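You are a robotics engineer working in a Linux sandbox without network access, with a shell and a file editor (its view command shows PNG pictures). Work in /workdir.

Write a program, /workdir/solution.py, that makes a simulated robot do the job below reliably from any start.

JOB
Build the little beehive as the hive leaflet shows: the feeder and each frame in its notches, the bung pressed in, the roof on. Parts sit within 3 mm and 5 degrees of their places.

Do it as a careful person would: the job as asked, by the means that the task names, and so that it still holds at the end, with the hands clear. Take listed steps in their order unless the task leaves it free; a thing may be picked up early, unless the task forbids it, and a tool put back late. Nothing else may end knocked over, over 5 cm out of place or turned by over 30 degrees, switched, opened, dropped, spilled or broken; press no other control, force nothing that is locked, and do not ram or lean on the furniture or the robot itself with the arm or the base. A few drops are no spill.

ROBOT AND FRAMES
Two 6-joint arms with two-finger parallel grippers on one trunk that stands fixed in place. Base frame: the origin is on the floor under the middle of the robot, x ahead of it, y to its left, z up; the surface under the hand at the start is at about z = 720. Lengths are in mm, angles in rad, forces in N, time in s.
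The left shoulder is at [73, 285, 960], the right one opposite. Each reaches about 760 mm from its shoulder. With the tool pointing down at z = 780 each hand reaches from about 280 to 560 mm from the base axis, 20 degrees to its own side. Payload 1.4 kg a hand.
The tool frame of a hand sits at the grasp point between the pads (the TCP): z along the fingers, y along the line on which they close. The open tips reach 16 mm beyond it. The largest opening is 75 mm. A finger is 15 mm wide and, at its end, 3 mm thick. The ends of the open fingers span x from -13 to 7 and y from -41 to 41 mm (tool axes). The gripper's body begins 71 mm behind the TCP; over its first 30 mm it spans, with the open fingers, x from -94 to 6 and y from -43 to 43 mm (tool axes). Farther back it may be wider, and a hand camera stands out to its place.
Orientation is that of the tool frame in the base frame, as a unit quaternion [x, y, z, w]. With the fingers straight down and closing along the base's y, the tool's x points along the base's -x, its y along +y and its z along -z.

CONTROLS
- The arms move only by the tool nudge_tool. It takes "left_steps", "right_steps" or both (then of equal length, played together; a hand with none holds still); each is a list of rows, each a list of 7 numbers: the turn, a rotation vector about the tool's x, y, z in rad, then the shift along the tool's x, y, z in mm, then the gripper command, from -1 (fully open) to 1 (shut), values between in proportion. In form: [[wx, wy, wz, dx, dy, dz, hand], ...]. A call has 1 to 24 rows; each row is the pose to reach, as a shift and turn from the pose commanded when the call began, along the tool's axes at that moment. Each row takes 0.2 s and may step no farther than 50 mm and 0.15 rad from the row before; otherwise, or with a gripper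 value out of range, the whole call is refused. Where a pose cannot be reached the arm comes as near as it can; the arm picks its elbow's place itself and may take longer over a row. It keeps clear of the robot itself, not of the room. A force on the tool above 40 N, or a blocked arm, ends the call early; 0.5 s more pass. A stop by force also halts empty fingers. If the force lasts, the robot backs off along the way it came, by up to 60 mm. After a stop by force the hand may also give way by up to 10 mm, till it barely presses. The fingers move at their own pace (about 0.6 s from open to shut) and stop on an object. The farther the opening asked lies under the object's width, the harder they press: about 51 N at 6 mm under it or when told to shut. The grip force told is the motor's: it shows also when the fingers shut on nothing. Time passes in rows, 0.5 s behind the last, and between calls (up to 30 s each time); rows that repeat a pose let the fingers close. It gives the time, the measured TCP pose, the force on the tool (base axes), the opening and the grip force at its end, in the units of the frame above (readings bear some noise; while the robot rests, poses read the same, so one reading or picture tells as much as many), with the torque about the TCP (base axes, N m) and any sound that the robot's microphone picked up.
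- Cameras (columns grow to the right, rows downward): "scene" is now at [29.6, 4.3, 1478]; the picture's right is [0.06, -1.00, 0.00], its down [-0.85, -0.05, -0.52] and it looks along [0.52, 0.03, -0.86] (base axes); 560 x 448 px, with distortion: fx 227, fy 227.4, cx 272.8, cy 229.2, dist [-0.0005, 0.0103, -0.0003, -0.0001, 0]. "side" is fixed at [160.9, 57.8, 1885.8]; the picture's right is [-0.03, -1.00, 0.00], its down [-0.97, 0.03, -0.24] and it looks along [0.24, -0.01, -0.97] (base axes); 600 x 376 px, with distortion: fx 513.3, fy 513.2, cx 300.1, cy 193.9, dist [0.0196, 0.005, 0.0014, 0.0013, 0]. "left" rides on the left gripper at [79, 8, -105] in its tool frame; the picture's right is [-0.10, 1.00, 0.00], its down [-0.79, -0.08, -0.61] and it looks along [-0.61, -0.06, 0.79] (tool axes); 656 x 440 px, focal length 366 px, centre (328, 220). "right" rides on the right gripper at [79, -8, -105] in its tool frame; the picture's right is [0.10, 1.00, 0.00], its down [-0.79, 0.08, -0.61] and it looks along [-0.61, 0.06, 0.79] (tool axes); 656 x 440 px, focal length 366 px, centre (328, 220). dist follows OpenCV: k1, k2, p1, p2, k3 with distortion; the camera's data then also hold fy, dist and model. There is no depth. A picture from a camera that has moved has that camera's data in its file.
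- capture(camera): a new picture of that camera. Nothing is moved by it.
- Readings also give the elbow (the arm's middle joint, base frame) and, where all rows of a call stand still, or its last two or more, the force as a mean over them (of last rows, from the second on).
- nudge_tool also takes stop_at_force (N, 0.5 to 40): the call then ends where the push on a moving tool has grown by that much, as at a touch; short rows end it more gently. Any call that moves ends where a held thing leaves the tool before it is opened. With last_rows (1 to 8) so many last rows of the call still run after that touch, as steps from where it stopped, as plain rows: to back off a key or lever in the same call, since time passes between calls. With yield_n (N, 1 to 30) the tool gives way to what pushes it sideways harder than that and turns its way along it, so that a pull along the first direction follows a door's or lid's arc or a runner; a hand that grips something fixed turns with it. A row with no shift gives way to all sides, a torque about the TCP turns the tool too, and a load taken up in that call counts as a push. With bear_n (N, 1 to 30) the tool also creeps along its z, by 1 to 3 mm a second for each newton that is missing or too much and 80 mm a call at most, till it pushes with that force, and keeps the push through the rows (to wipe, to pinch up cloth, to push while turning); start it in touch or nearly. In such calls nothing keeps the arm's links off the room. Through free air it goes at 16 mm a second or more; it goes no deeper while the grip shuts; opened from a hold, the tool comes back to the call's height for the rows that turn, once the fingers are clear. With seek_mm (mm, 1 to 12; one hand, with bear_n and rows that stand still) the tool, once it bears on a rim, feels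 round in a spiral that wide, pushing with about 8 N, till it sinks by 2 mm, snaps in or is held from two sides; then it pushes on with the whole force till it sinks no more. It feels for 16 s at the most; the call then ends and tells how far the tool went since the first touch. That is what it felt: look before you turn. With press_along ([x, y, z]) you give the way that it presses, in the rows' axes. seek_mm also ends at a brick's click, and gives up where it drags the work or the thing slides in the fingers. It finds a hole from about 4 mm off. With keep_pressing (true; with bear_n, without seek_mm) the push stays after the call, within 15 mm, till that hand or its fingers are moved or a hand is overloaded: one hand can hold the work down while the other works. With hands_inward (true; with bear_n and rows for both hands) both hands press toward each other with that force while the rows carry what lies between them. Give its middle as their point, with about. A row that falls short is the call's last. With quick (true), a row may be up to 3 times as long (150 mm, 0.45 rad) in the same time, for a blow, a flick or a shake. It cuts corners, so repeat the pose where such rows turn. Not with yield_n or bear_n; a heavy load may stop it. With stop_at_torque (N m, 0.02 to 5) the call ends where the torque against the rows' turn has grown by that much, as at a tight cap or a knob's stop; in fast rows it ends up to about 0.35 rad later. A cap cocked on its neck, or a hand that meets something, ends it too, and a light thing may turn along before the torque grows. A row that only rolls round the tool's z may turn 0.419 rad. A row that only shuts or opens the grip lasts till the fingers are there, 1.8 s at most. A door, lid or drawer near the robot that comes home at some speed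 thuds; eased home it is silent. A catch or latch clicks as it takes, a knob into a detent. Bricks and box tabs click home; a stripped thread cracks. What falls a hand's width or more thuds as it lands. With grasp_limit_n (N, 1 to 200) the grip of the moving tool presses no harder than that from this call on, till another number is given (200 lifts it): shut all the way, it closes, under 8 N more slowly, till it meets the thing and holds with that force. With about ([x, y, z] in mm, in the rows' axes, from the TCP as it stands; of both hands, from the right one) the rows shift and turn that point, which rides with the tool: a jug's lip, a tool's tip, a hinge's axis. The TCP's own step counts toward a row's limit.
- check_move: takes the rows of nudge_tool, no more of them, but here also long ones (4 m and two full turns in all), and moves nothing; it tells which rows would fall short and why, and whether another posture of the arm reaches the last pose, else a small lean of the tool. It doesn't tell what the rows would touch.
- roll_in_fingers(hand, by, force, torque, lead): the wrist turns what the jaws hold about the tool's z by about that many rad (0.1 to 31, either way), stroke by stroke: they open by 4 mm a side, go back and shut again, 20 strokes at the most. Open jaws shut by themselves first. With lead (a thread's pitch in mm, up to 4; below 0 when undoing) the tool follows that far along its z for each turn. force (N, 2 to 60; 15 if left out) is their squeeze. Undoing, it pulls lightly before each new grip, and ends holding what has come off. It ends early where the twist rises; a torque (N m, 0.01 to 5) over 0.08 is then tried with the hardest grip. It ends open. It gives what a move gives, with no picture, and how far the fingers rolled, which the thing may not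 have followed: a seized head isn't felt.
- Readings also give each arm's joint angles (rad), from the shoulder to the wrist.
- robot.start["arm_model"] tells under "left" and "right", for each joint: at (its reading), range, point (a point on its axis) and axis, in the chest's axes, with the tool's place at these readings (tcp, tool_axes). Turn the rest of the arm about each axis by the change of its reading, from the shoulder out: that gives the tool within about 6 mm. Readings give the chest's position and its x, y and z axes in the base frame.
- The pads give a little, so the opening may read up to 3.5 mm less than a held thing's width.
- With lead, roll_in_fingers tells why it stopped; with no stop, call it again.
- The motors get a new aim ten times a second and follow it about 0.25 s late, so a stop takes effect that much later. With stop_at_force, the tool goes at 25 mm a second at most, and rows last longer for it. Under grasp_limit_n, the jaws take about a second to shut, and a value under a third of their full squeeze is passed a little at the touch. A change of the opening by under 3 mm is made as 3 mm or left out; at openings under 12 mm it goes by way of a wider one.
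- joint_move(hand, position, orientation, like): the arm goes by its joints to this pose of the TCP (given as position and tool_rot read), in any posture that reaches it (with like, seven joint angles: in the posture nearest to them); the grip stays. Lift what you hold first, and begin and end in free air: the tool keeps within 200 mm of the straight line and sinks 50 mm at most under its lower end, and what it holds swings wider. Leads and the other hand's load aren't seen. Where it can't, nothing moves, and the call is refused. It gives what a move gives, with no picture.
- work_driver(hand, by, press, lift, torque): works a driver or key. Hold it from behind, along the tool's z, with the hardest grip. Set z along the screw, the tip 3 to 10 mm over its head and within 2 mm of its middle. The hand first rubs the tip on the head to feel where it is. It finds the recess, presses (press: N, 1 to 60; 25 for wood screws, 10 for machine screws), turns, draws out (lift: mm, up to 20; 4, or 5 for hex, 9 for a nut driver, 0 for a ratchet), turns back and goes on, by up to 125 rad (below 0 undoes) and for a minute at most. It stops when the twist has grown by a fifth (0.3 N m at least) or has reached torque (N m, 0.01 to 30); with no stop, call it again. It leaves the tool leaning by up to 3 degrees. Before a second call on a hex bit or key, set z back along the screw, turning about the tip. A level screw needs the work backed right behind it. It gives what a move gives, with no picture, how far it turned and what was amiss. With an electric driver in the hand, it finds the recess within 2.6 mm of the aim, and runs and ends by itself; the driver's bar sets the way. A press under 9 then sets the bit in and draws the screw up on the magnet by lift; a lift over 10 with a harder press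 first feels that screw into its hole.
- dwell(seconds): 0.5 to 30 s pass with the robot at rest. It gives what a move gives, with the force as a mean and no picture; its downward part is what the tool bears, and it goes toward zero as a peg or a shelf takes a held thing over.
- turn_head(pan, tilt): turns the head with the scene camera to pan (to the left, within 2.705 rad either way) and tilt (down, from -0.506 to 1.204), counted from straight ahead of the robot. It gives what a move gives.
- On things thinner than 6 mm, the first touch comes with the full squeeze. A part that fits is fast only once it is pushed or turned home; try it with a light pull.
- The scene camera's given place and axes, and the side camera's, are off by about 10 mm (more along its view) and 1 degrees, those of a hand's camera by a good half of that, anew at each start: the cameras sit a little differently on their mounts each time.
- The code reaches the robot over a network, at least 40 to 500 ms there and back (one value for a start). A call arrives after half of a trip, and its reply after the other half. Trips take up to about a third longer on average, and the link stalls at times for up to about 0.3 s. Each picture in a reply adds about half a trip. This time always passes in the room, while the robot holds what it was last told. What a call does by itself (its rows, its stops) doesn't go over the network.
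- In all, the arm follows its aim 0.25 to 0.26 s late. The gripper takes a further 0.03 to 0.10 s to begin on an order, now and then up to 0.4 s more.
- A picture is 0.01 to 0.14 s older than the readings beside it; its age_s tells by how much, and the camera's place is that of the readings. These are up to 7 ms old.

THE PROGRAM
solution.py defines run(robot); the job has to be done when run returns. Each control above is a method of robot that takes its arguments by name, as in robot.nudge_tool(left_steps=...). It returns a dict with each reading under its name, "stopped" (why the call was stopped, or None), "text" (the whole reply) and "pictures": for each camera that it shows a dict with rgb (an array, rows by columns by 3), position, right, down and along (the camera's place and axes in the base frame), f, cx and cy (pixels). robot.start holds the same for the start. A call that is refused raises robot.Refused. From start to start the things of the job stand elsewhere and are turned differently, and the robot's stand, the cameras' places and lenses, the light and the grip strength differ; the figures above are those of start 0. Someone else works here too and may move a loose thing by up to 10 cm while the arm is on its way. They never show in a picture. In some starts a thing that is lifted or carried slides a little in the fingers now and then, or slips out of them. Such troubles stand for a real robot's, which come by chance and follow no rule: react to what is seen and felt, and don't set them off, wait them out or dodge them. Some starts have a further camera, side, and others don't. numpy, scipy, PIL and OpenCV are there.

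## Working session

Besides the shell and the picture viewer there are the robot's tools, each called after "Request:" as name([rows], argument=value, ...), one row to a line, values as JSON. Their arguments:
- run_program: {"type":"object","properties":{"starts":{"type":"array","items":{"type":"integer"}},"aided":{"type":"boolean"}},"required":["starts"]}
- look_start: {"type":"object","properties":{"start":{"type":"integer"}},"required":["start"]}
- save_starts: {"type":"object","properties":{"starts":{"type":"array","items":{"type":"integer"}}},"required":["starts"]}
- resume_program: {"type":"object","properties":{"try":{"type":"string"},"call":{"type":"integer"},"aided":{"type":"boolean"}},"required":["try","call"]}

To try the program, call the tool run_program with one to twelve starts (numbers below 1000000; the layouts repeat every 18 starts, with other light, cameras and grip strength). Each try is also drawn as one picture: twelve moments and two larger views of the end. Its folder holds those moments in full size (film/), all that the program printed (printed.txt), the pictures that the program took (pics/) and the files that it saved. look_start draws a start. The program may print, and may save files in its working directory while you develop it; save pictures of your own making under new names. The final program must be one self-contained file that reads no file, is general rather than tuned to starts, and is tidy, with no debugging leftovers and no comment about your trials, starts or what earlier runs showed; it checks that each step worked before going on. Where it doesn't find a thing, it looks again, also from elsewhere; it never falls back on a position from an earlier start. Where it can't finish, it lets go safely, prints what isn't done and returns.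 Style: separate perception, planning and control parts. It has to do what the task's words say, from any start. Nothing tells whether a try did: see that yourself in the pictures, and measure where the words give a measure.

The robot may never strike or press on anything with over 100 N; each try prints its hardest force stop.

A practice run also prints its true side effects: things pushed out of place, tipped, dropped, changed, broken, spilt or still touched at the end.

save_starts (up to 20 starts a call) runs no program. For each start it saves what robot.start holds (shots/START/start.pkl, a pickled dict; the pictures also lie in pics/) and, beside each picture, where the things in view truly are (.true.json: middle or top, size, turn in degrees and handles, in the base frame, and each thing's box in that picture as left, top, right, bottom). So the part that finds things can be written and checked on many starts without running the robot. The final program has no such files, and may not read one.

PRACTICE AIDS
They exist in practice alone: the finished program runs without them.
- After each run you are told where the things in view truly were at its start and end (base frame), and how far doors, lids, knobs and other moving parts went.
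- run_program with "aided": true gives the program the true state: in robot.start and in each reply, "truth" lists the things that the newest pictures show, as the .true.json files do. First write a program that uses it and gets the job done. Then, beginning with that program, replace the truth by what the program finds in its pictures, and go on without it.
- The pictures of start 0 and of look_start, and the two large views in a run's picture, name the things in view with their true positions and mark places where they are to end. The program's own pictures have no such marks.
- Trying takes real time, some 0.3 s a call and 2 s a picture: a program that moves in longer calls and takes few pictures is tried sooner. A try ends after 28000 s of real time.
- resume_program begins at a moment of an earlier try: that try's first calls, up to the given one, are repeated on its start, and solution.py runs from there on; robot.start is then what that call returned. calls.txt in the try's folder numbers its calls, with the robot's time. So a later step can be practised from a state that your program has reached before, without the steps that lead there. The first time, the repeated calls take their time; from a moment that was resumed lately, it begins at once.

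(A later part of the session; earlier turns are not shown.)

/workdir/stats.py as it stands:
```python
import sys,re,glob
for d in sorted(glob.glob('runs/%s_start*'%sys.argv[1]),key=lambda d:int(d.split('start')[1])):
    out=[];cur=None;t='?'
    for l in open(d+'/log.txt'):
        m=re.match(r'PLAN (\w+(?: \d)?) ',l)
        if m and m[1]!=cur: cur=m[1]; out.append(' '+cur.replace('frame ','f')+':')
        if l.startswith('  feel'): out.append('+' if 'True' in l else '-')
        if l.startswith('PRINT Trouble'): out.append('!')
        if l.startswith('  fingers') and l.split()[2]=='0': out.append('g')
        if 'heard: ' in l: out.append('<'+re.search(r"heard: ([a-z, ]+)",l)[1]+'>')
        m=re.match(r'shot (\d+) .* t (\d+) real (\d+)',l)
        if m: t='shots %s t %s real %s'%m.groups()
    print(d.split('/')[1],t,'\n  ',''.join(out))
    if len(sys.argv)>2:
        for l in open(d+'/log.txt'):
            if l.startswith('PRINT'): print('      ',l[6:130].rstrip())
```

Request:
run_program(starts=[130,136,143,126,128,132])

```text
start 130: the program ran to its end; ended at 1126 s after 546 calls; force stops 0; side effects: none; picture: runs/035_start130/film.png
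truly, at the start (base frame, mm): hive box middle [431.0, 377.0, 782.0], turned -94.0 degrees; entrance slide middle [344.0, -69.0, 725.0], turned -132.0 degrees; comb frame middle [440.0, -131.0, 776.0], turned -89.0 degrees; comb frame middle [441.0, -165.0, 776.0], turned -89.0 degrees; comb frame middle [441.0, -199.0, 776.0], turned -89.0 degrees; comb frame middle [442.0, -233.0, 776.0], turned -89.0 degrees; comb frame middle [442.0, -267.0, 776.0], turned -89.0 degrees; syrup feeder middle [442.0, -301.0, 776.0], turned -89.0 degrees; crown board middle [604.0, -230.0, 743.0], turned -89.0 degrees; hive roof middle [673.0, 427.0, 761.0], turned 90.0 degrees; cork bung middle [597.0, -409.0, 741.0], turned 64.0 degrees; frame board middle [524.0, -260.0, 767.0], turned -89.0 degrees; hive floor middle [545.0, 50.0, 739.0], turned -90.0 degrees
truly, at the end (base frame, mm): hive box middle [561.0, 50.0, 802.0], turned -90.0 degrees; entrance slide middle [485.0, 50.0, 788.0], turned -90.0 degrees; comb frame middle [565.0, 134.0, 812.0], turned -89.0 degrees; comb frame middle [566.0, 101.0, 812.0], turned 90.0 degrees; comb frame middle [565.0, 66.0, 812.0], turned -90.0 degrees; comb frame middle [566.0, 33.0, 812.0], turned -90.0 degrees; comb frame middle [566.0, -1.0, 812.0], turned -90.0 degrees; syrup feeder middle [566.0, -35.0, 812.0], turned -90.0 degrees; crown board middle [565.0, 50.0, 868.0], turned -89.0 degrees; hive roof middle [565.0, 50.0, 878.0], turned 90.0 degrees; cork bung middle [566.0, -32.0, 868.0], turned 132.0 degrees; bottled plums jar middle [363.0, -670.0, 1003.0], turned -176.0 degrees; bottled plums jar middle [486.0, -670.0, 1003.0], turned 168.0 degrees
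Trouble: the left fingers met something on their way to the roof.
The hive is built.

start 136: the program ran to its end; ended at 954 s after 442 calls; force stops 0; side effects: none; picture: runs/035_start136/film.png
truly, at the start (base frame, mm): hive box middle [388.0, 327.0, 782.0], turned -86.0 degrees; entrance slide middle [433.0, -500.0, 725.0], turned -112.0 degrees; comb frame middle [427.0, -181.0, 776.0], turned -92.0 degrees; comb frame middle [426.0, -215.0, 776.0], turned -92.0 degrees; comb frame middle [425.0, -249.0, 776.0], turned -92.0 degrees; comb frame middle [424.0, -283.0, 776.0], turned -92.0 degrees; comb frame middle [423.0, -317.0, 776.0], turned -92.0 degrees; syrup feeder middle [299.0, -429.0, 760.0], turned 162.0 degrees; crown board middle [586.0, -286.0, 743.0], turned -92.0 degrees; hive roof middle [574.0, 339.0, 763.0], turned -86.0 degrees; cork bung middle [312.0, -166.0, 731.0], turned 59.0 degrees; bottled plums jar middle [313.0, -720.0, 1003.0], turned -176.0 degrees; bottled plums jar middle [436.0, -720.0, 1003.0], turned 168.0 degrees; bottled ratatouille jar middle [72.0, -721.0, 1003.0], turned -166.0 degrees; bottled pears jar middle [314.0, -725.0, 683.0], turned 162.0 degrees; bottled pears jar middle [193.0, -725.0, 683.0], turned -155.0 degrees
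truly, at the end (base frame, mm): hive box middle [512.0, 0.0, 802.0], turned -90.0 degrees; entrance slide middle [436.0, 1.0, 788.0], turned -90.0 degrees; comb frame middle [517.0, 86.0, 812.0], turned -90.0 degrees; comb frame middle [517.0, 51.0, 812.0], turned -90.0 degrees; comb frame middle [517.0, 18.0, 812.0], turned -90.0 degrees; comb frame middle [516.0, -17.0, 812.0], turned -90.0 degrees; comb frame middle [517.0, -50.0, 812.0], turned -90.0 degrees; syrup feeder middle [517.0, -85.0, 812.0], turned -90.0 degrees; crown board middle [517.0, 0.0, 868.0], turned -90.0 degrees; hive roof middle [516.0, 2.0, 878.0], turned -90.0 degrees; cork bung middle [517.0, -82.0, 868.0], turned 37.0 degrees; bottled plums jar middle [313.0, -720.0, 1003.0], turned -176.0 degrees; bottled ratatouille jar middle [72.0, -721.0, 1003.0], turned -166.0 degrees; bottled plums jar middle [436.0, -720.0, 1003.0], turned 168.0 degrees
The hive is built.

start 143: the program ran to its end; ended at 1052 s after 577 calls; force stops 0; side effects: none; picture: runs/035_start143/film.png
truly, at the start (base frame, mm): hive box middle [525.0, 353.0, 782.0], turned -92.0 degrees; entrance slide middle [427.0, -527.0, 725.0], turned 130.0 degrees; comb frame middle [527.0, -188.0, 776.0], turned -91.0 degrees; comb frame middle [527.0, -222.0, 776.0], turned -91.0 degrees; comb frame middle [526.0, -256.0, 776.0], turned -91.0 degrees; comb frame middle [526.0, -290.0, 776.0], turned -91.0 degrees; comb frame middle [526.0, -324.0, 776.0], turned -91.0 degrees; syrup feeder middle [389.0, -170.0, 760.0], turned -178.0 degrees; crown board middle [684.0, -315.0, 743.0], turned -91.0 degrees; hive roof middle [687.0, 326.0, 763.0], turned -91.0 degrees; cork bung middle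 [400.0, -279.0, 731.0], turned 177.0 degrees; bottled plums jar middle [413.0, -720.0, 1003.0], turned -176.0 degrees; bottled gherkins jar middle [179.0, -729.0, 683.0], turned -166.0 degrees; bottled pears jar middle [293.0, -725.0, 683.0], turned -155.0 degrees; bottled plums jar middle [536.0, -720.0, 1003.0], turned 168.0 degrees; hive floor middle [595.0, 0.0, 739.0], turned -90.0 degrees
truly, at the end (base frame, mm): hive box middle [612.0, 0.0, 802.0], turned -90.0 degrees; entrance slide middle [536.0, 0.0, 788.0], turned -90.0 degrees; comb frame middle [616.0, 85.0, 812.0], turned -90.0 degrees; comb frame middle [617.0, 51.0, 812.0], turned -90.0 degrees; comb frame middle [617.0, 18.0, 812.0], turned -90.0 degrees; comb frame middle [616.0, -17.0, 812.0], turned -90.0 degrees; comb frame middle [617.0, -51.0, 812.0], turned -90.0 degrees; syrup feeder middle [616.0, -85.0, 812.0], turned 90.0 degrees; crown board middle [616.0, 1.0, 868.0], turned -90.0 degrees; hive roof middle [616.0, 0.0, 878.0], turned -90.0 degrees; cork bung middle [616.0, -81.0, 868.0], turned -158.0 degrees; bottled ratatouille jar middle [172.0, -721.0, 1003.0], turned -166.0 degrees; bottled plums jar middle [413.0, -720.0, 1003.0], turned -176.0 degrees
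The hive is built.

start 126: the program ran to its end; ended at 878 s after 467 calls; force stops 0; side effects: none; picture: runs/035_start126/film.png
truly, at the start (base frame, mm): hive box middle [395.0, 395.0, 782.0], turned -93.0 degrees; entrance slide middle [560.0, -445.0, 731.0], turned -170.0 degrees; comb frame middle [431.0, -137.0, 776.0], turned -92.0 degrees; comb frame middle [430.0, -171.0, 776.0], turned -92.0 degrees; comb frame middle [429.0, -205.0, 776.0], turned -92.0 degrees; comb frame middle [428.0, -239.0, 776.0], turned -92.0 degrees; comb frame middle [427.0, -273.0, 776.0], turned -92.0 degrees; syrup feeder middle [429.0, -413.0, 770.0], turned -54.0 degrees; crown board middle [590.0, -242.0, 743.0], turned -92.0 degrees; hive roof middle [581.0, 384.0, 763.0], turned -93.0 degrees; cork bung middle [319.0, -428.0, 731.0], turned 175.0 degrees; bottled plums jar middle [313.0, -670.0, 1003.0], turned -176.0 degrees; bottled plums jar middle [436.0, -670.0, 1003.0], turned 168.0 degrees; hive floor middle [495.0, 50.0, 739.0], turned -90.0 degrees; bottled pears jar middle [193.0, -675.0, 683.0], turned -155.0 degrees; bottled pears jar middle [314.0, -675.0, 683.0], turned 162.0 degrees
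truly, at the end (base frame, mm): hive box middle [510.0, 51.0, 802.0], turned -90.0 degrees; entrance slide middle [435.0, 51.0, 788.0], turned -90.0 degrees; comb frame middle [515.0, 136.0, 812.0], turned -90.0 degrees; comb frame middle [515.0, 102.0, 812.0], turned -90.0 degrees; comb frame middle [515.0, 68.0, 812.0], turned -90.0 degrees; comb frame middle [515.0, 34.0, 812.0], turned -89.0 degrees; comb frame middle [515.0, 0.0, 812.0], turned -89.0 degrees; syrup feeder middle [516.0, -34.0, 812.0], turned -90.0 degrees; crown board middle [515.0, 50.0, 868.0], turned -90.0 degrees; hive roof middle [514.0, 52.0, 878.0], turned 90.0 degrees; cork bung middle [514.0, -32.0, 868.0], turned -70.0 degrees; bottled plums jar middle [313.0, -670.0, 1003.0], turned -176.0 degrees
The hive is built.

start 128: the program ran to its end; ended at 1369 s after 616 calls; force stops 0; side effects: none; picture: runs/035_start128/film.png
truly, at the start (base frame, mm): hive box middle [424.0, 361.0, 782.0], turned -85.0 degrees; entrance slide middle [378.0, -392.0, 741.0], turned -89.0 degrees; comb frame middle [458.0, -140.0, 776.0], turned -90.0 degrees; comb frame middle [458.0, -174.0, 776.0], turned -90.0 degrees; comb frame middle [458.0, -208.0, 776.0], turned -90.0 degrees; comb frame middle [458.0, -242.0, 776.0], turned -90.0 degrees; comb frame middle [458.0, -276.0, 776.0], turned -90.0 degrees; syrup feeder middle [458.0, -455.0, 760.0], turned -100.0 degrees; crown board middle [631.0, -308.0, 743.0], turned 101.0 degrees; hive roof middle [610.0, 379.0, 763.0], turned -85.0 degrees; cork bung middle [364.0, -180.0, 731.0], turned -71.0 degrees; frame board middle [540.0, -270.0, 767.0], turned -90.0 degrees; hive floor middle [545.0, 50.0, 739.0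], turned -90.0 degrees; bottled plums jar middle [363.0, -670.0, 1003.0], turned -176.0 degrees
truly, at the end (base frame, mm): hive box middle [562.0, 50.0, 802.0], turned -90.0 degrees; entrance slide middle [486.0, 49.0, 788.0], turned -90.0 degrees; comb frame middle [567.0, 135.0, 812.0], turned -90.0 degrees; comb frame middle [566.0, 100.0, 812.0], turned 90.0 degrees; comb frame middle [566.0, 66.0, 812.0], turned -90.0 degrees; comb frame middle [567.0, 32.0, 812.0], turned -90.0 degrees; comb frame middle [567.0, -1.0, 812.0], turned -90.0 degrees; crown board middle [565.0, 49.0, 868.0], turned -91.0 degrees; hive roof middle [565.0, 49.0, 878.0], turned -91.0 degrees; cork bung middle [564.0, -33.0, 868.0], turned -79.0 degrees; bottled plums jar middle [363.0, -670.0, 1003.0], turned -176.0 degrees; bottled ratatouille jar middle [122.0, -671.0, 1003.0], turned -166.0 degrees; bottled plums jar middle [486.0, -670.0, 1003.0], turned 168.0 degrees
The hive is built.

start 132: the program ran to its end; ended at 1101 s after 524 calls; force stops 0; side effects: none; picture: runs/035_start132/film.png
truly, at the start (base frame, mm): hive box middle [448.0, 398.0, 782.0], turned -95.0 degrees; entrance slide middle [353.0, -365.0, 725.0], turned -79.0 degrees; comb frame middle [464.0, -145.0, 776.0], turned -89.0 degrees; comb frame middle [464.0, -179.0, 776.0], turned -89.0 degrees; comb frame middle [464.0, -213.0, 776.0], turned -89.0 degrees; comb frame middle [465.0, -247.0, 776.0], turned -89.0 degrees; comb frame middle [465.0, -281.0, 776.0], turned -89.0 degrees; syrup feeder middle [639.0, -183.0, 770.0], turned -124.0 degrees; crown board middle [656.0, -378.0, 743.0], turned -72.0 degrees; hive roof middle [634.0, 383.0, 763.0],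 turned -95.0 degrees; cork bung middle [488.0, -326.0, 741.0], turned 117.0 degrees; frame board middle [547.0, -275.0, 767.0], turned -89.0 degrees; hive floor middle [545.0, 50.0, 739.0], turned -90.0 degrees; bottled plums jar middle [486.0, -670.0, 1003.0], turned 168.0 degrees
truly, at the end (base frame, mm): hive box middle [561.0, 49.0, 802.0], turned -90.0 degrees; entrance slide middle [486.0, 50.0, 788.0], turned -90.0 degrees; comb frame middle [565.0, 135.0, 812.0], turned 90.0 degrees; comb frame middle [566.0, 101.0, 812.0], turned 90.0 degrees; comb frame middle [565.0, 66.0, 812.0], turned -90.0 degrees; comb frame middle [566.0, 32.0, 812.0], turned -90.0 degrees; comb frame middle [566.0, -2.0, 812.0], turned -90.0 degrees; syrup feeder middle [566.0, -36.0, 812.0], turned -90.0 degrees; crown board middle [565.0, 49.0, 868.0], turned -90.0 degrees; hive roof middle [567.0, 51.0, 878.0], turned 90.0 degrees; cork bung middle [565.0, -33.0, 868.0], turned 177.0 degrees; bottled plums jar middle [363.0, -670.0, 1003.0], turned -176.0 degrees; bottled plums jar middle [486.0, -670.0, 1003.0], turned 168.0 degrees
The hive is built.
```

```bash
cd /workdir && python stats.py 035 v | cut -c1-220 | head -150; ls runs/035_start128 | head -20
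```

```text
035_start126 shots 142 t 868 real 3591 
    box:g+ slide:gg+ feeder:g+ f1:g+ f2:g+ f3:g+ f4:g+ f5:g+ crown:g+g+ bung:g+g<snap> roof:g+
       The hive is built.
035_start128 shots 185 t 1357 real 6076 
    box:g+ slide:gg+ feeder:g+ f1:g+ f2:gg+ f3:g+ f4:g+ f5:g+ crown:gg++++++g++ bung:g+g<snap> roof:ggg-++
       The hive is built.
035_start130 shots 156 t 1113 real 4554 
    box:g+ slide:gg+ feeder:g+ f1:g+ f2:gg+ f3:g+ f4:g+ f5:g+ crown:g+++ bung:g+g<snap> roof:gg!gg+
       Trouble: the left fingers met something on their way to the roof.
       The hive is built.
035_start132 shots 146 t 1092 real 4328 
    box:g+ slide:gg+ feeder:g+ f1:gg+ f2:gg+ f3:g+ f4:g+ f5:g+ crown:g+ bung:g+g<snap> roof:ggg--+
       The hive is built.
035_start136 shots 133 t 943 real 3875 
    box:g+ slide:gg+ feeder:g+ f1:g+ f2:g+ f3:g+ f4:g+ f5:g+ crown:g+ bung:g+g<snap> roof:ggg+
       The hive is built.
035_start143 shots 168 t 1037 real 4239 
    box:g+ slide:gg+ feeder:g+ f1:gg+ f2:gg+ f3:g+ f4:g+ f5:g+ crown:gg+ bung:g+g<snap> crown:g++++ roof:ggg+
       The hive is built.
calls.pkl
calls.txt
film
film.png
log.txt
pics
printed.txt
s001.pkl
s002.pkl
s003.pkl
s004.pkl
s005.pkl
s006.pkl
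s007.pkl
s008.pkl
s009.pkl
s010.pkl
s011.pkl
s012.pkl
s013.pkl
```

View /workdir/runs/035_start128/film.png

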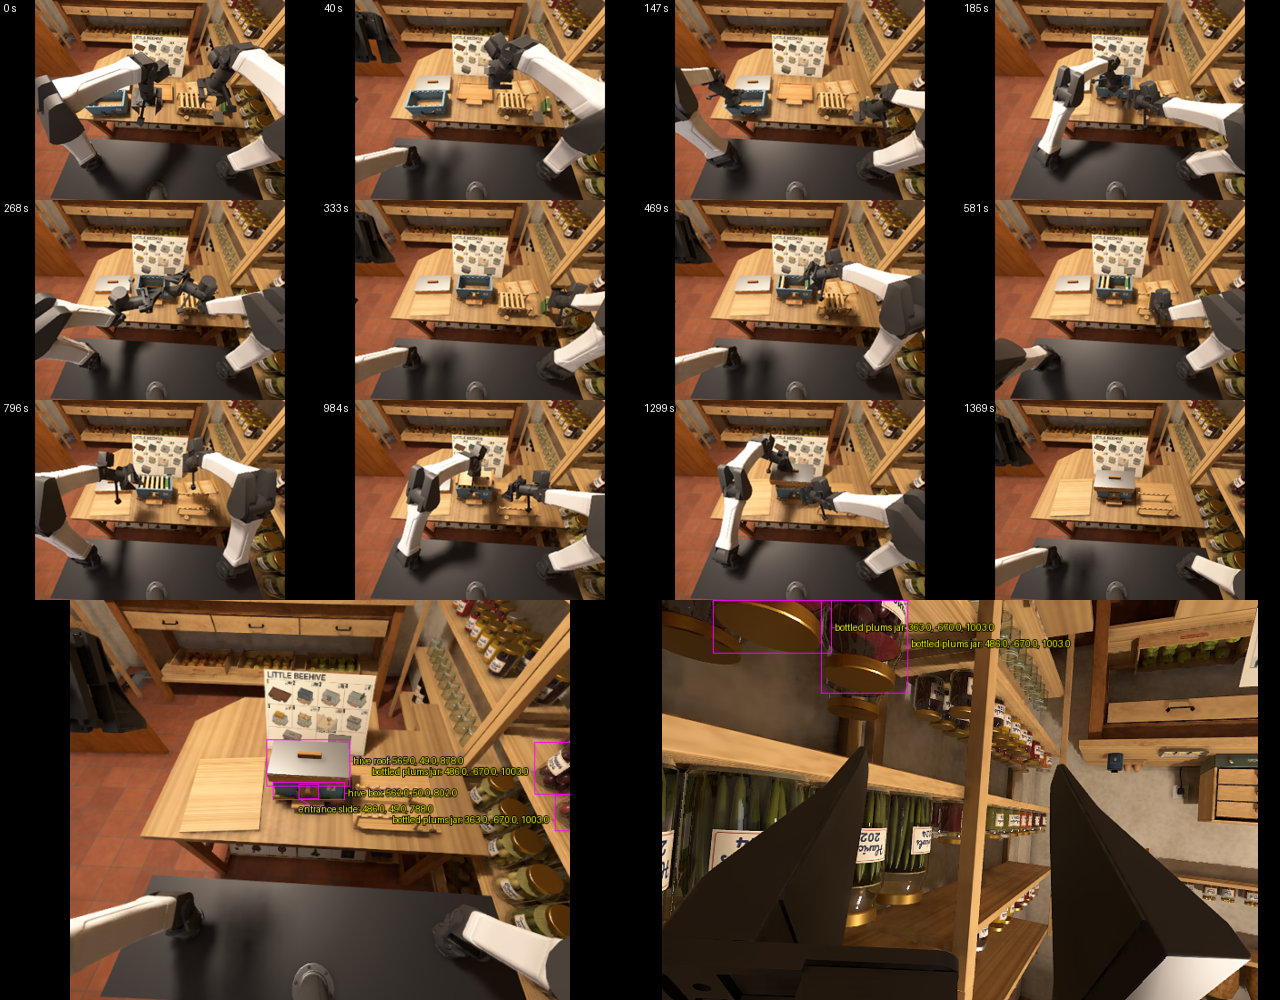

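```bash
cd /workdir && ls runs/035_start128/film; grep -n -i "feeder" runs/035_start128/log.txt | tail -20 | cut -c1-200; cat stats.py
```

```text
00_0s.png
01_40s.png
02_147s.png
03_185s.png
04_268s.png
05_333s.png
06_469s.png
07_581s.png
08_796s.png
09_984s.png
10_1299s.png
11_1369s.png
39:  search feeder 0.83:169(463,-452,759|170/0) 0.67:100(483,-455,759|171/2) 0.42:-11(459,-466,728|-25/92)
164:  misfit feeder [433.7 -52.3  10.4] sd [3.2 2.8 3.1 0.9 1.  0.9] [-109.8 -504.4   39.5]
165:PLAN feeder ['r w18 t39 a0 @[-0.  0.  0.]']
170:   see feeder True 0.78/0.78 n178 [ 1.   0.7  2.   0.2  0.5 -0.1]
175:   see feeder True 0.78/0.73/0.78 n132 [-1.3 -0.  -0.3 -1.   0.1 -0. ]
176:PLAN feeder ['r w18 t39 a0 @[1. 0. 1.]']
181:   see feeder True 0.72/0.76/0.76 n120 [ 0.1  0.  -0.  -0.2 -0.1  0.1]
184:   see feeder True 0.77/0.77/0.77/0.77 n240 [-0.8  0.2 -0.4 -0.1  0.  -0.3]
189:   see feeder True 0.76/0.78/0.78 n110 [-1.   0.2 -0.1  0.4  0.3  0. ]
192:   see feeder True 0.72/0.75/0.74/0.74 n165 [-0.1 -0.7 -0.9 -0.3 -0.2  0.2]
198:   see feeder True 0.87 n38 [-1.2 -0.1  0.9  0.1  0.1  0.1]
201:   see feeder True 0.79 n116 [-0.7 -0.8 -0.9 -0.2 -0.3  0.2]
202:  misfit feeder [ 2.5 -0.   0.3] sd [0.6 0.4 0.5 0.4 0.4 0.3] [  2.4 -85.6  91.9]
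205:  misfit feeder [ 2.9 -0.2  0.3] sd [1.5 1.4 1.3 1.1 1.1 1. ] [  2.7 -86.4  91.7]
208:   see feeder True 0.79 n135 [ 0.5 -1.1  0.3  0.3  0.5  0.5]
211:   see feeder True 0.91 n114 [ 0.2 -0.2  0.6 -0.   0.  -0.3]
212:  misfit feeder [2.6 0.5 0.5] sd [0.5 0.2 0.3 0.4 0.2 0.2] [  2.4 -85.3  92.2]
213:  misfit feeder [2.6 0.5 0.5] sd [0.5 0.2 0.3 0.4 0.2 0.2] [  2.4 -85.3  92.2]
214:  misfit feeder [2.6 0.5 0.5] sd [0.5 0.2 0.3 0.4 0.2 0.2] [  2.4 -85.3  92.2]
import sys,re,glob
for d in sorted(glob.glob('runs/%s_start*'%sys.argv[1]),key=lambda d:int(d.split('start')[1])):
    out=[];cur=None;t='?'
    for l in open(d+'/log.txt'):
        m=re.match(r'PLAN (\w+(?: \d)?) ',l)
        if m and m[1]!=cur: cur=m[1]; out.append(' '+cur.replace('frame ','f')+':')
        if l.startswith('  feel'): out.append('+' if 'True' in l else '-')
        if l.startswith('PRINT Trouble'): out.append('!')
        if l.startswith('  fingers') and l.split()[2]=='0': out.append('g')
        if 'heard: ' in l: out.append('<'+re.search(r"heard: ([a-z, ]+)",l)[1]+'>')
        m=re.match(r'shot (\d+) .* t (\d+) real (\d+)',l)
        if m: t='shots %s t %s real %s'%m.groups()
    print(d.split('/')[1],t,'\n  ',''.join(out))
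    if len(sys.argv)>2:
        for l in open(d+'/log.txt'):
            if l.startswith('PRINT'): print('      ',l[6:130].rstrip())
```

```bash
cd /workdir && cat src/m_hands.py src/n_job.py
```

```text
# ======================================================================================
# Control III: taking, passing on and fitting parts
# ======================================================================================

FINGERTIPS = np.array([(x, y, 15.0) for x in (-10, 5) for y in (-15, 15)])
BLOCKED = 4.5  # mm that a hand stays behind its goal when something is in its way
PUSHES = (2.2, 2.7, 3.2, 3.7, 4.2)  # kg with which a tight part is pressed home
# Where a part is aimed, beside its place, after it has been blocked so many times.
DODGES = [shift(x, y) for x, y in ((0, 0), (0, 0), (-1.5, 0), (1.5, 0), (0, 1.5), (0, -1.5), (-2.5, 0), (2.5, 0))]


class Handler:
    def __init__(self, world, arms, eyes, scout):
        self.world, self.arms, self.eyes, self.scout = world, arms, eyes, scout
        self.failed_grasps, self.refusals = collections.defaultdict(list), collections.Counter()

    def go_to(self, hand, tool, opening=None):
        posture, margin = Space.now(self.world, hand).solve(tool)
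        if margin < -0.05:
            raise Mishap(f"the {hand} arm cannot reach its goal")
        self.arms.go(hand, posture, opening)

    def tool_for(self, name, T):
        """The pose of the hand that brings its part to T."""
        return T @ inverse(self.world.value[name])

    def back_off(self, hand):
        self.arms.line(hand, self.world.pose(hand) @ shift(z=-APPROACH))

    # ---- taking

    def confirm(self, hand, name):
        """Looks at a part once more before it is taken; tells if it still lies where it was believed to."""
        world, before = self.world, self.world.pose(name)
        picture = self.eyes.shoot(hand)
        self.eyes.see_landmark(hand, picture, [name])
        if world.holder[name] in SIDE:
            if not self.eyes.see_held(hand, picture, name):
                raise Mishap(f"the {name} is not seen in the other hand")
            return True
        world.doubt(name, doubt_about(part_of(name).body.middle, 1.5, 1.0))
        if not self.eyes.see(hand, picture, name, GOOD_FIT, [[(name, lying_doubt(part_of(name), before, 6, 5))]]):
            views, zone = [View(world, hand, picture)], around(middle_of(world, name), 130)
            sightings = search(views, name, lying_poses(world, name), *zone, [before])
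            if not sightings or sightings[0].rating < 0.5 or offset_of(name, sightings[0].T, before) > 6:
                self.scout.lose(name)
                self.scout.believe(name, sightings)
                self.scout.settle(name, hand, views, zone, sightings)
                return False
            self.eyes.see(hand, picture, name, 0.45)
        return offset_of(name, world.pose(name), before) < 12

    def take(self, hand, name, grasp):
        """Grips a part; tells if it did, or if the part was found elsewhere and a new plan is needed."""
        world, arms, giver = self.world, self.arms, self.world.holder[name]
        self.go_to(hand, world.pose(name) @ grasp.coming @ shift(z=-APPROACH), grasp.opening)
        if abs(world.width[hand] - grasp.opening) > 2.5:
            arms.fingers(hand, grasp.opening)
        if not self.confirm(hand, name):
            return False
        self.failed_grasps[name].append((hand, grasp))
        tool = world.pose(name) @ grasp.coming
        back = -tool[:3, 2]
        arms.line_up(hand, tool @ shift(z=-min(grasp.depth + 4, APPROACH - 6)), back, FINGERTIPS, 2.0)
        for left in np.arange(0, grasp.depth - 5, 16)[::-1]:
            if not arms.feel(hand, tool @ shift(z=-left), back, FINGERTIPS, BLOCKED + 1):
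                self.back_off(hand)
                raise Mishap(f"the {hand} fingers met something on their way to the {name}")
        arms.line_up(hand, tool, back, FINGERTIPS, 2.0, tries=2)
        arms.fingers(hand, 0)
        if grasp.askew:
            world.put(name, world.pose(name) @ turn("z", grasp.askew), doubt_about(grasp.T, 6, 3))
        if not -4.5 < world.width[hand] - grasp.width < 3.5:
            arms.fingers(hand, grasp.opening)
            self.back_off(hand)
            world.doubt(name, doubt_about(grasp.T, 5, 5))
            raise Mishap(f"the {hand} fingers did not close on the {name} as they should")
        self.failed_grasps[name].pop()
        if giver in SIDE:
            arms.bear(giver, 0.0)
        else:
            self.scout.last_rest[name] = world.pose(name)
        world.hand_to(name, hand, doubt_about(grasp.T, (0.7, 4, 0.7), (4, 1.5, 4)))
        world.take_fact(hand, name, inverse(grasp.T), doubt_about(grasp.T, (20, 0.7, 20), (1, 20, 1)))
        world.doubt(name, doubt_about(grasp.T, 0, (0.6 * grasp.cant, 0, 0)))
        if giver in SIDE:
            arms.bear(hand, part_of(name).mass)
            arms.fingers(giver, min(world.width[giver] + 20, OPEN_WIDTH))
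            self.back_off(giver)
        return True

    def check_load(self, hand, base=None):
        """Feels and looks how the held part lies in the fingers now, and where its base is; tells which was seen."""
        name = self.world.held(hand)
        if self.world.width[hand] < EMPTY:
            raise Mishap(f"the {name} has slipped out of the {hand} hand")
        picture = self.eyes.shoot(hand)
        return base and self.eyes.see_base(hand, picture, base), self.eyes.see_held(hand, picture, name)

    def lift(self, hand, rise):
        """Takes the held part's weight and moves it by `rise`, out from among the things round it."""
        mass = part_of(self.world.held(hand)).mass
        self.arms.line(hand, pose(rise) @ self.world.pose(hand), step=14.0, weight=mass)
        self.check_load(hand)

    def get_clear(self, hand):
        """Lets a hand bear just the weight of its part, and lifts that part if it is on its way into its seat.
        A hand that should hold nothing lets go of what it has caught, and draws back from what it may touch."""
        name = self.world.held(hand)
        if name:
            beside, above, _ = misfit(self.world, name)
            rise = max(SEATS[name].hover[2, 3] - above, 0) * (beside < 25)
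            self.arms.line(hand, shift(z=rise) @ self.world.pose(hand), step=14.0, weight=part_of(name).mass)
        else:
            self.world.bear(hand, 0.0)
            if self.arms.grip[hand] == 1 and self.world.width[hand] > EMPTY:
                self.arms.fingers(hand, min(self.world.width[hand] + 15, OPEN_WIDTH))
            if self.arms.is_close(hand):
                self.arms.line(hand, self.world.pose(hand) @ shift(z=-25))

    # ---- letting go

    def release(self, hand, opening, holder, doubt):
        world = self.world
        self.arms.bear(hand, 0.0)
        world.hand_to(world.held(hand), holder, doubt)
        self.arms.fingers(hand, opening)
        world.strain(hand, False)
        self.back_off(hand)

    def set_down(self, hand, grasp, stop):
        """Puts the held part down on the way, to be taken anew."""
        name = self.world.held(hand)
        self.go_to(hand, self.tool_for(name, stop.clear))
        self.check_load(hand)
        self.arms.line(hand, self.tool_for(name, shift(z=8) @ stop.T))
        self.arms.line(hand, self.tool_for(name, shift(z=-2) @ stop.T), step=5.0, touching=True)
        self.arms.bear(hand, -TOUCH)
        self.release(hand, grasp.opening, None, doubt_about(part_of(name).body.middle, 2, 2))

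    # ---- working with the shut fingertips

    def hover(self, name, poke):
        """Shuts the fingers in free air, and brings them over their spot on a part."""
        hand, tool = poke.hand, poke.tool(self.world.pose(name))
        if self.arms.is_close(hand):
            self.arms.park(hand)
        self.arms.fingers(hand, 0)
        if self.world.width[hand] > EMPTY:
            raise Mishap(f"something is between the {hand} fingers")
        self.arms.make_way(OTHER[hand], np.array([tool, shift(z=POKE_HEIGHT) @ tool]))
        self.go_to(hand, shift(z=POKE_HEIGHT) @ tool)

    def touch(self, name, poke):
        """Sets the shut fingertips down on their spot."""
        tool = poke.tool(self.world.pose(name))
        self.arms.line_up(poke.hand, shift(z=9) @ tool, UP, FINGERTIP[None], 1.5)
        self.arms.line(poke.hand, shift(z=-2) @ tool, step=6.0, touching=True)
        self.arms.bear(poke.hand, -2 * TOUCH)

    def rise(self, hand):
        self.arms.bear(hand, 0.0)
        self.arms.line(hand, shift(z=POKE_HEIGHT) @ self.world.pose(hand))

    def drag(self, name, poke):
        """Draws a part that no grasp reaches into the open, where it is looked for anew."""
        world, hand = self.world, poke.hand
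        self.arms.park(OTHER[hand])
        self.scout.place_camera(hand, Wish.of(world, name, (1, 0, -1)))
        if not self.confirm(hand, name):
            return
        self.hover(name, poke)
        if not self.confirm(hand, name):
            return
        self.touch(name, poke)
        self.arms.bear(hand, -poke.weight)
        start = world.pose(hand)
        with contextlib.suppress(Mishap):
            self.arms.glide(hand, poke.shifts)
        drawn = apply(world.pose(hand), FINGERTIP) - apply(start, FINGERTIP)
        world.put(name, shift(*drawn[:2]) @ world.pose(name), spread(10, 10))
        self.scout.last_rest[name] = world.pose(name)
        self.scout.lose(name)
        self.rise(hand)

    def press_in(self, name):
        """Presses a part that lies in its seat home, ever harder; tells if it was heard to snap in."""
        poke = plan_poke(self.world, name, top_of(self.world, name))
        if poke is None:
            raise Mishap(f"no hand can press on the {name}")
        self.hover(name, poke)
        for weight in PUSHES:
            picture = self.eyes.shoot(poke.hand)
            self.eyes.see_base(poke.hand, picture, SEATS[name].base)
            if self.eyes.see(poke.hand, picture, name, 0.5) is False:
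                self.scout.lose(name, fallen=True)
                raise Mishap(f"the {name} is not seen in its place")
            self.touch(name, poke)
            self.arms.push(poke.hand, weight)
            self.rise(poke.hand)
            if self.arms.snapped:
                return True
        return False

    # ---- fitting

    def post_watcher(self, hand, name, tools):
        """Sets the free hand's camera where it sees the held part and its seat together; tells if it could."""
        world, seat, watcher = self.world, SEATS[name], OTHER[hand]
        body, place = part_of(name).body, world.pose(seat.base) @ seat.place
        corners = itertools.product(*np.c_[body.low, body.high][:2], (seat.watched - 25, seat.watched + 40))
        postures = Space(world, hand, ()).solve(np.array(tools))[0]
        wish = Wish(apply(place, np.array(list(corners))), 150 + body.radius, (0.7, 0.5 * SIDE[hand], -0.6),
                    world.pile("floor") + [name], avoid=[body for q in postures for body in arm_bodies(world, hand, q)])
        try:
            self.scout.place_camera(watcher, wish)
        except Mishap:
            return False
        return True

    def look_at_seat(self, hand, watched, first=False):
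        name, watcher = self.world.held(hand), OTHER[hand]
        base = SEATS[name].base
        seen = [self.check_load(hand, base)]
        if watched:
            picture = self.eyes.shoot(watcher)
            seen.append((self.eyes.see_base(watcher, picture, base), self.eyes.see_held(watcher, picture, name)))
            if first and self.eyes.is_turned_round(watcher, picture, name):
                raise Mishap(f"the {name} is held the wrong way round")
        base_seen, part_seen = zip(*seen)
        if False in base_seen and not any(base_seen):
            raise Astray(f"the {base} is not where it was")
        if False in part_seen and not any(part_seen):
            raise Adrift(f"the {name} is not seen in the {hand} hand")

    def feel_way_in(self, hand, tools, points):
        """Moves through tool poses that may bring a touch; tells if nothing blocked the way."""
        return all(self.arms.feel(hand, tool, UP, points, BLOCKED + 2 * (tool is tools[-1])) for tool in tools)

    def install(self, hand, grasp, stop):
        """Brings the held part into its place and lets it go there."""
        world, arms, name = self.world, self.arms, self.world.held(hand)
        seat, part = SEATS[name], part_of(name)
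        facing = inverse(world.pose(seat.base) @ seat.place) @ stop.T

        def tool(offset):
            return self.tool_for(name, world.pose(seat.base) @ seat.place @ offset @ facing)

        def corners():
            return apply(world.value[name], part.body.corners)

        self.go_to(hand, tool(seat.hover))
        seated = tool(pose())
        watched = self.post_watcher(hand, name, [seated, seated @ shift(z=-APPROACH - 15), tool(seat.hover)])
        self.look_at_seat(hand, watched, first=True)
        arms.line_up(hand, tool(seat.hover), UP, corners(), 1.8 if seat.lead_in else 3.5)
        if not self.feel_way_in(hand, [tool(offset) for offset in seat.lead_in], corners()):
            raise Mishap(f"the {name} met something on its way into the {seat.base}")
        blocks = 0
        for attempt in range(len(DODGES)):
            entry, *steps = [DODGES[blocks] @ offset for offset in (seat.entry, *seat.steps[:-1])] + seat.steps[-1:]
            world.strain(hand, False)
            arms.line(hand, tool(entry), step=14.0, weight=part.mass)
            self.look_at_seat(hand, watched)
            arms.line_up(hand, tool(entry), UP, corners(), seat.play)
            if not self.feel_way_in(hand, [tool(step) for step in steps], corners()):
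                blocks += 1
                continue
            arms.bear(hand, -TOUCH)
            world.strain(hand, True)
            self.look_at_seat(hand, watched)
            if is_seated(world, name, (0.12 * attempt - 0.4 * seat.limits[0], part.body.radius / 50 - 0.6, 0)):
                self.release(hand, grasp.opening, seat.base, doubt_about(part.body.middle, 1.2, 1.0))
                return
            blocks += not seat.loose
        self.refusals[name] += 1
        raise (Mishap if self.refusals[name] % 2 else Adrift)(f"the {name} did not go into its place")
# ======================================================================================
# The job
# ======================================================================================

MOST_MISHAPS, MOST_STEPS = 6, 24


class Builder:
    def __init__(self, robot):
        self.world = World()
        self.arms, self.eyes = Arms(robot, self.world), Eyes(robot, self.world)
        self.scout = Scout(self.world, self.arms, self.eyes)
        self.handler = Handler(self.world, self.arms, self.eyes, self.scout)

    def advance(self, name):
        """Does the next thing that a part needs, from where it is now; tells if it is then fitted."""
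        world, seat = self.world, SEATS[name]
        if seat.proud and self.arms.snapped:
            return True
        if name not in world.holder:
            self.scout.find(name)
        if world.holder[name] not in SIDE and is_seated(world, name, 2.0):
            world.hand_to(name, seat.base, spread(0.2, 0.1))
            if self.inspect(name) and (not seat.proud or self.handler.press_in(name)):
                return True
        legs = plan_legs(world, name, self.handler.failed_grasps[name])
        if legs:
            self.carry(name, legs)
        else:
            self.make_room(name)
        return False

    def make_room(self, name):
        """Where a part has no way to its seat, it is drawn into the open, or the arms may come closer to the trunk."""
        world, held = self.world, self.world.holder[name] in SIDE
        worth_dragging = not held and (world.cramped or not is_graspable(world, name, world.pose(name)))
        poke = worth_dragging and plan_drag(world, name)
        if poke:
            self.handler.drag(name, poke)
        elif not world.cramped:
            world.cramped = True
        elif held:
            raise Adrift(f"the {name} cannot be brought to its place as it is held")
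        else:
            self.scout.lose(name)
            raise Mishap(f"the {name} is out of reach")

    def carry(self, name, legs):
        """Does the first thing on a part's way: takes it, passes it on, sets it down or puts it in its place."""
        world, handler = self.world, self.handler
        hand, grasp, start, end = legs[0]
        tools = np.array([start.T, end.T, end.clear]) @ grasp.T
        self.arms.make_way(OTHER[hand], np.vstack([tools, tools @ shift(z=-APPROACH)]))
        if world.holder[name] != hand:
            if handler.take(hand, name, grasp):
                handler.lift(hand, start.clear[:3, 3] - start.T[:3, 3])
        elif len(legs) == 1:
            handler.install(hand, grasp, end)
        elif end.in_air:
            handler.go_to(hand, end.T @ grasp.T)
            handler.check_load(hand)
            if handler.take(legs[1].hand, name, legs[1].grasp):
                handler.check_load(legs[1].hand)
        else:
            handler.set_down(hand, grasp, end)

    def inspect(self, name):
        """Tells if a part is seen to sit in its place; in doubt, it is looked at from further places."""
        world, seat, middle = self.world, SEATS[name], middle_of(self.world, name)

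        def look(hand):
            picture = self.eyes.shoot(hand)
            self.eyes.see_base(hand, picture, seat.base)
            seen = self.eyes.see(hand, picture, name, doubts=[[(name, doubt_about(part_of(name).body.middle, 4, 4))]])
            if seen and seat.loose and misfit(world, name)[1] < SEATED:
                world.take_fact(seat.base, name, seat.place, spread((50, 50, 0.3), (0.1, 0.1, 20)))
            return seen

        away = {hand: np.linalg.norm(world.pose(hand)[:3, 3] - middle) for hand in SIDE}
        seen, hand = [look(hand) for hand in SIDE if away[hand] < 300], min(SIDE, key=away.get)
        for lean in (-0.5 * SIDE[hand], 0.5 * SIDE[hand]):
            unsure = seat.loose and world.sideways_doubt(seat.base, name) > 0.45
            if unsure or not any(seen) or not is_seated(world, name, -0.5):
                direction = (1, lean, -0.6 if name in ("box", "slide", "crown", "roof") else -2)
                self.scout.place_camera(hand, Wish.of(world, name, direction))
                seen.append(look(hand))
        if not any(seen):
            self.scout.lose(name, fallen=True)
            raise Mishap(f"the {name} is not seen in its place")
        return is_seated(world, name)

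    def put_away(self, hand):
        """Lays the held part down gently."""
        leg = plan_put_away(self.world, self.world.held(hand))
        if leg is None:
            raise Mishap(f"there is no room to lay the {self.world.held(hand)} down")
        self.arms.park(OTHER[hand])
        self.handler.set_down(hand, leg.grasp, leg.end)

    def recover(self, mishap):
        """Brings the beliefs in line with what went wrong, and the arms into free air."""
        world = self.world
        for hand in SIDE:
            world.strain(hand, False)
            if world.held(hand):
                self.arms.fingers(hand, 0)
                if world.width[hand] < EMPTY:
                    self.scout.lose(world.held(hand), fallen=True)
            self.handler.get_clear(hand)
        free, busy = sorted(SIDE, key=lambda hand: bool(world.held(hand)))
        self.arms.park(free)
        if isinstance(mishap, Astray) or not world.held(busy):
            self.arms.park(busy)
        if isinstance(mishap, Astray):
            self.scout.find_hive(free)
        elif isinstance(mishap, Adrift) and world.held(busy):
            name = world.held(busy)
            self.put_away(busy)
            self.scout.lose(name)

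    def keep_at(self, step):
        """Repeats a step till it tells that it is done, and recovers from its mishaps; tells if it got done."""
        mishaps, pending = 0, None
        for _ in range(MOST_STEPS):
            try:
                if pending:
                    self.recover(pending)
                pending = None
                if step():
                    return True
            except (Mishap, ArithmeticError, LookupError, ValueError) as mishap:
                print(f"Trouble: {mishap}.")
                mishaps, pending = mishaps + 1, mishap
                if mishaps == MOST_MISHAPS:
                    break
        return False

    def fit(self, name):
        """Does one step of the leaflet; tells if it got done. A part that was pressed on may have shifted."""
        self.arms.snapped, self.world.cramped, seat = False, False, SEATS[name]
        fitted = self.keep_at(lambda: self.advance(name))
        if fitted and seat.proud:
            self.world.doubt(seat.base, spread((2, 2, 0), (0, 0, 1)))
            return self.fit(seat.base)
        return fitted

    def build(self):
        """Goes through the leaflet; gives the parts that were not fitted."""
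        left = list(SEATS)
        if self.keep_at(self.scout.survey):
            while left and self.fit(left[0]):
                left.pop(0)
        return left

    def withdraw(self):
        """Lays down whatever is still held, and takes the hands clear."""
        for hand in SIDE:
            if self.world.held(hand):
                self.put_away(hand)
        for hand in SIDE:
            self.arms.park(hand)
        return True


def run(robot):
    builder = Builder(robot)
    left = builder.build()
    if not builder.keep_at(builder.withdraw):
        print("The hands could not be taken clear.")
    print("Not fitted: " + ", ".join(left) + "." if left else "The hive is built.")
```

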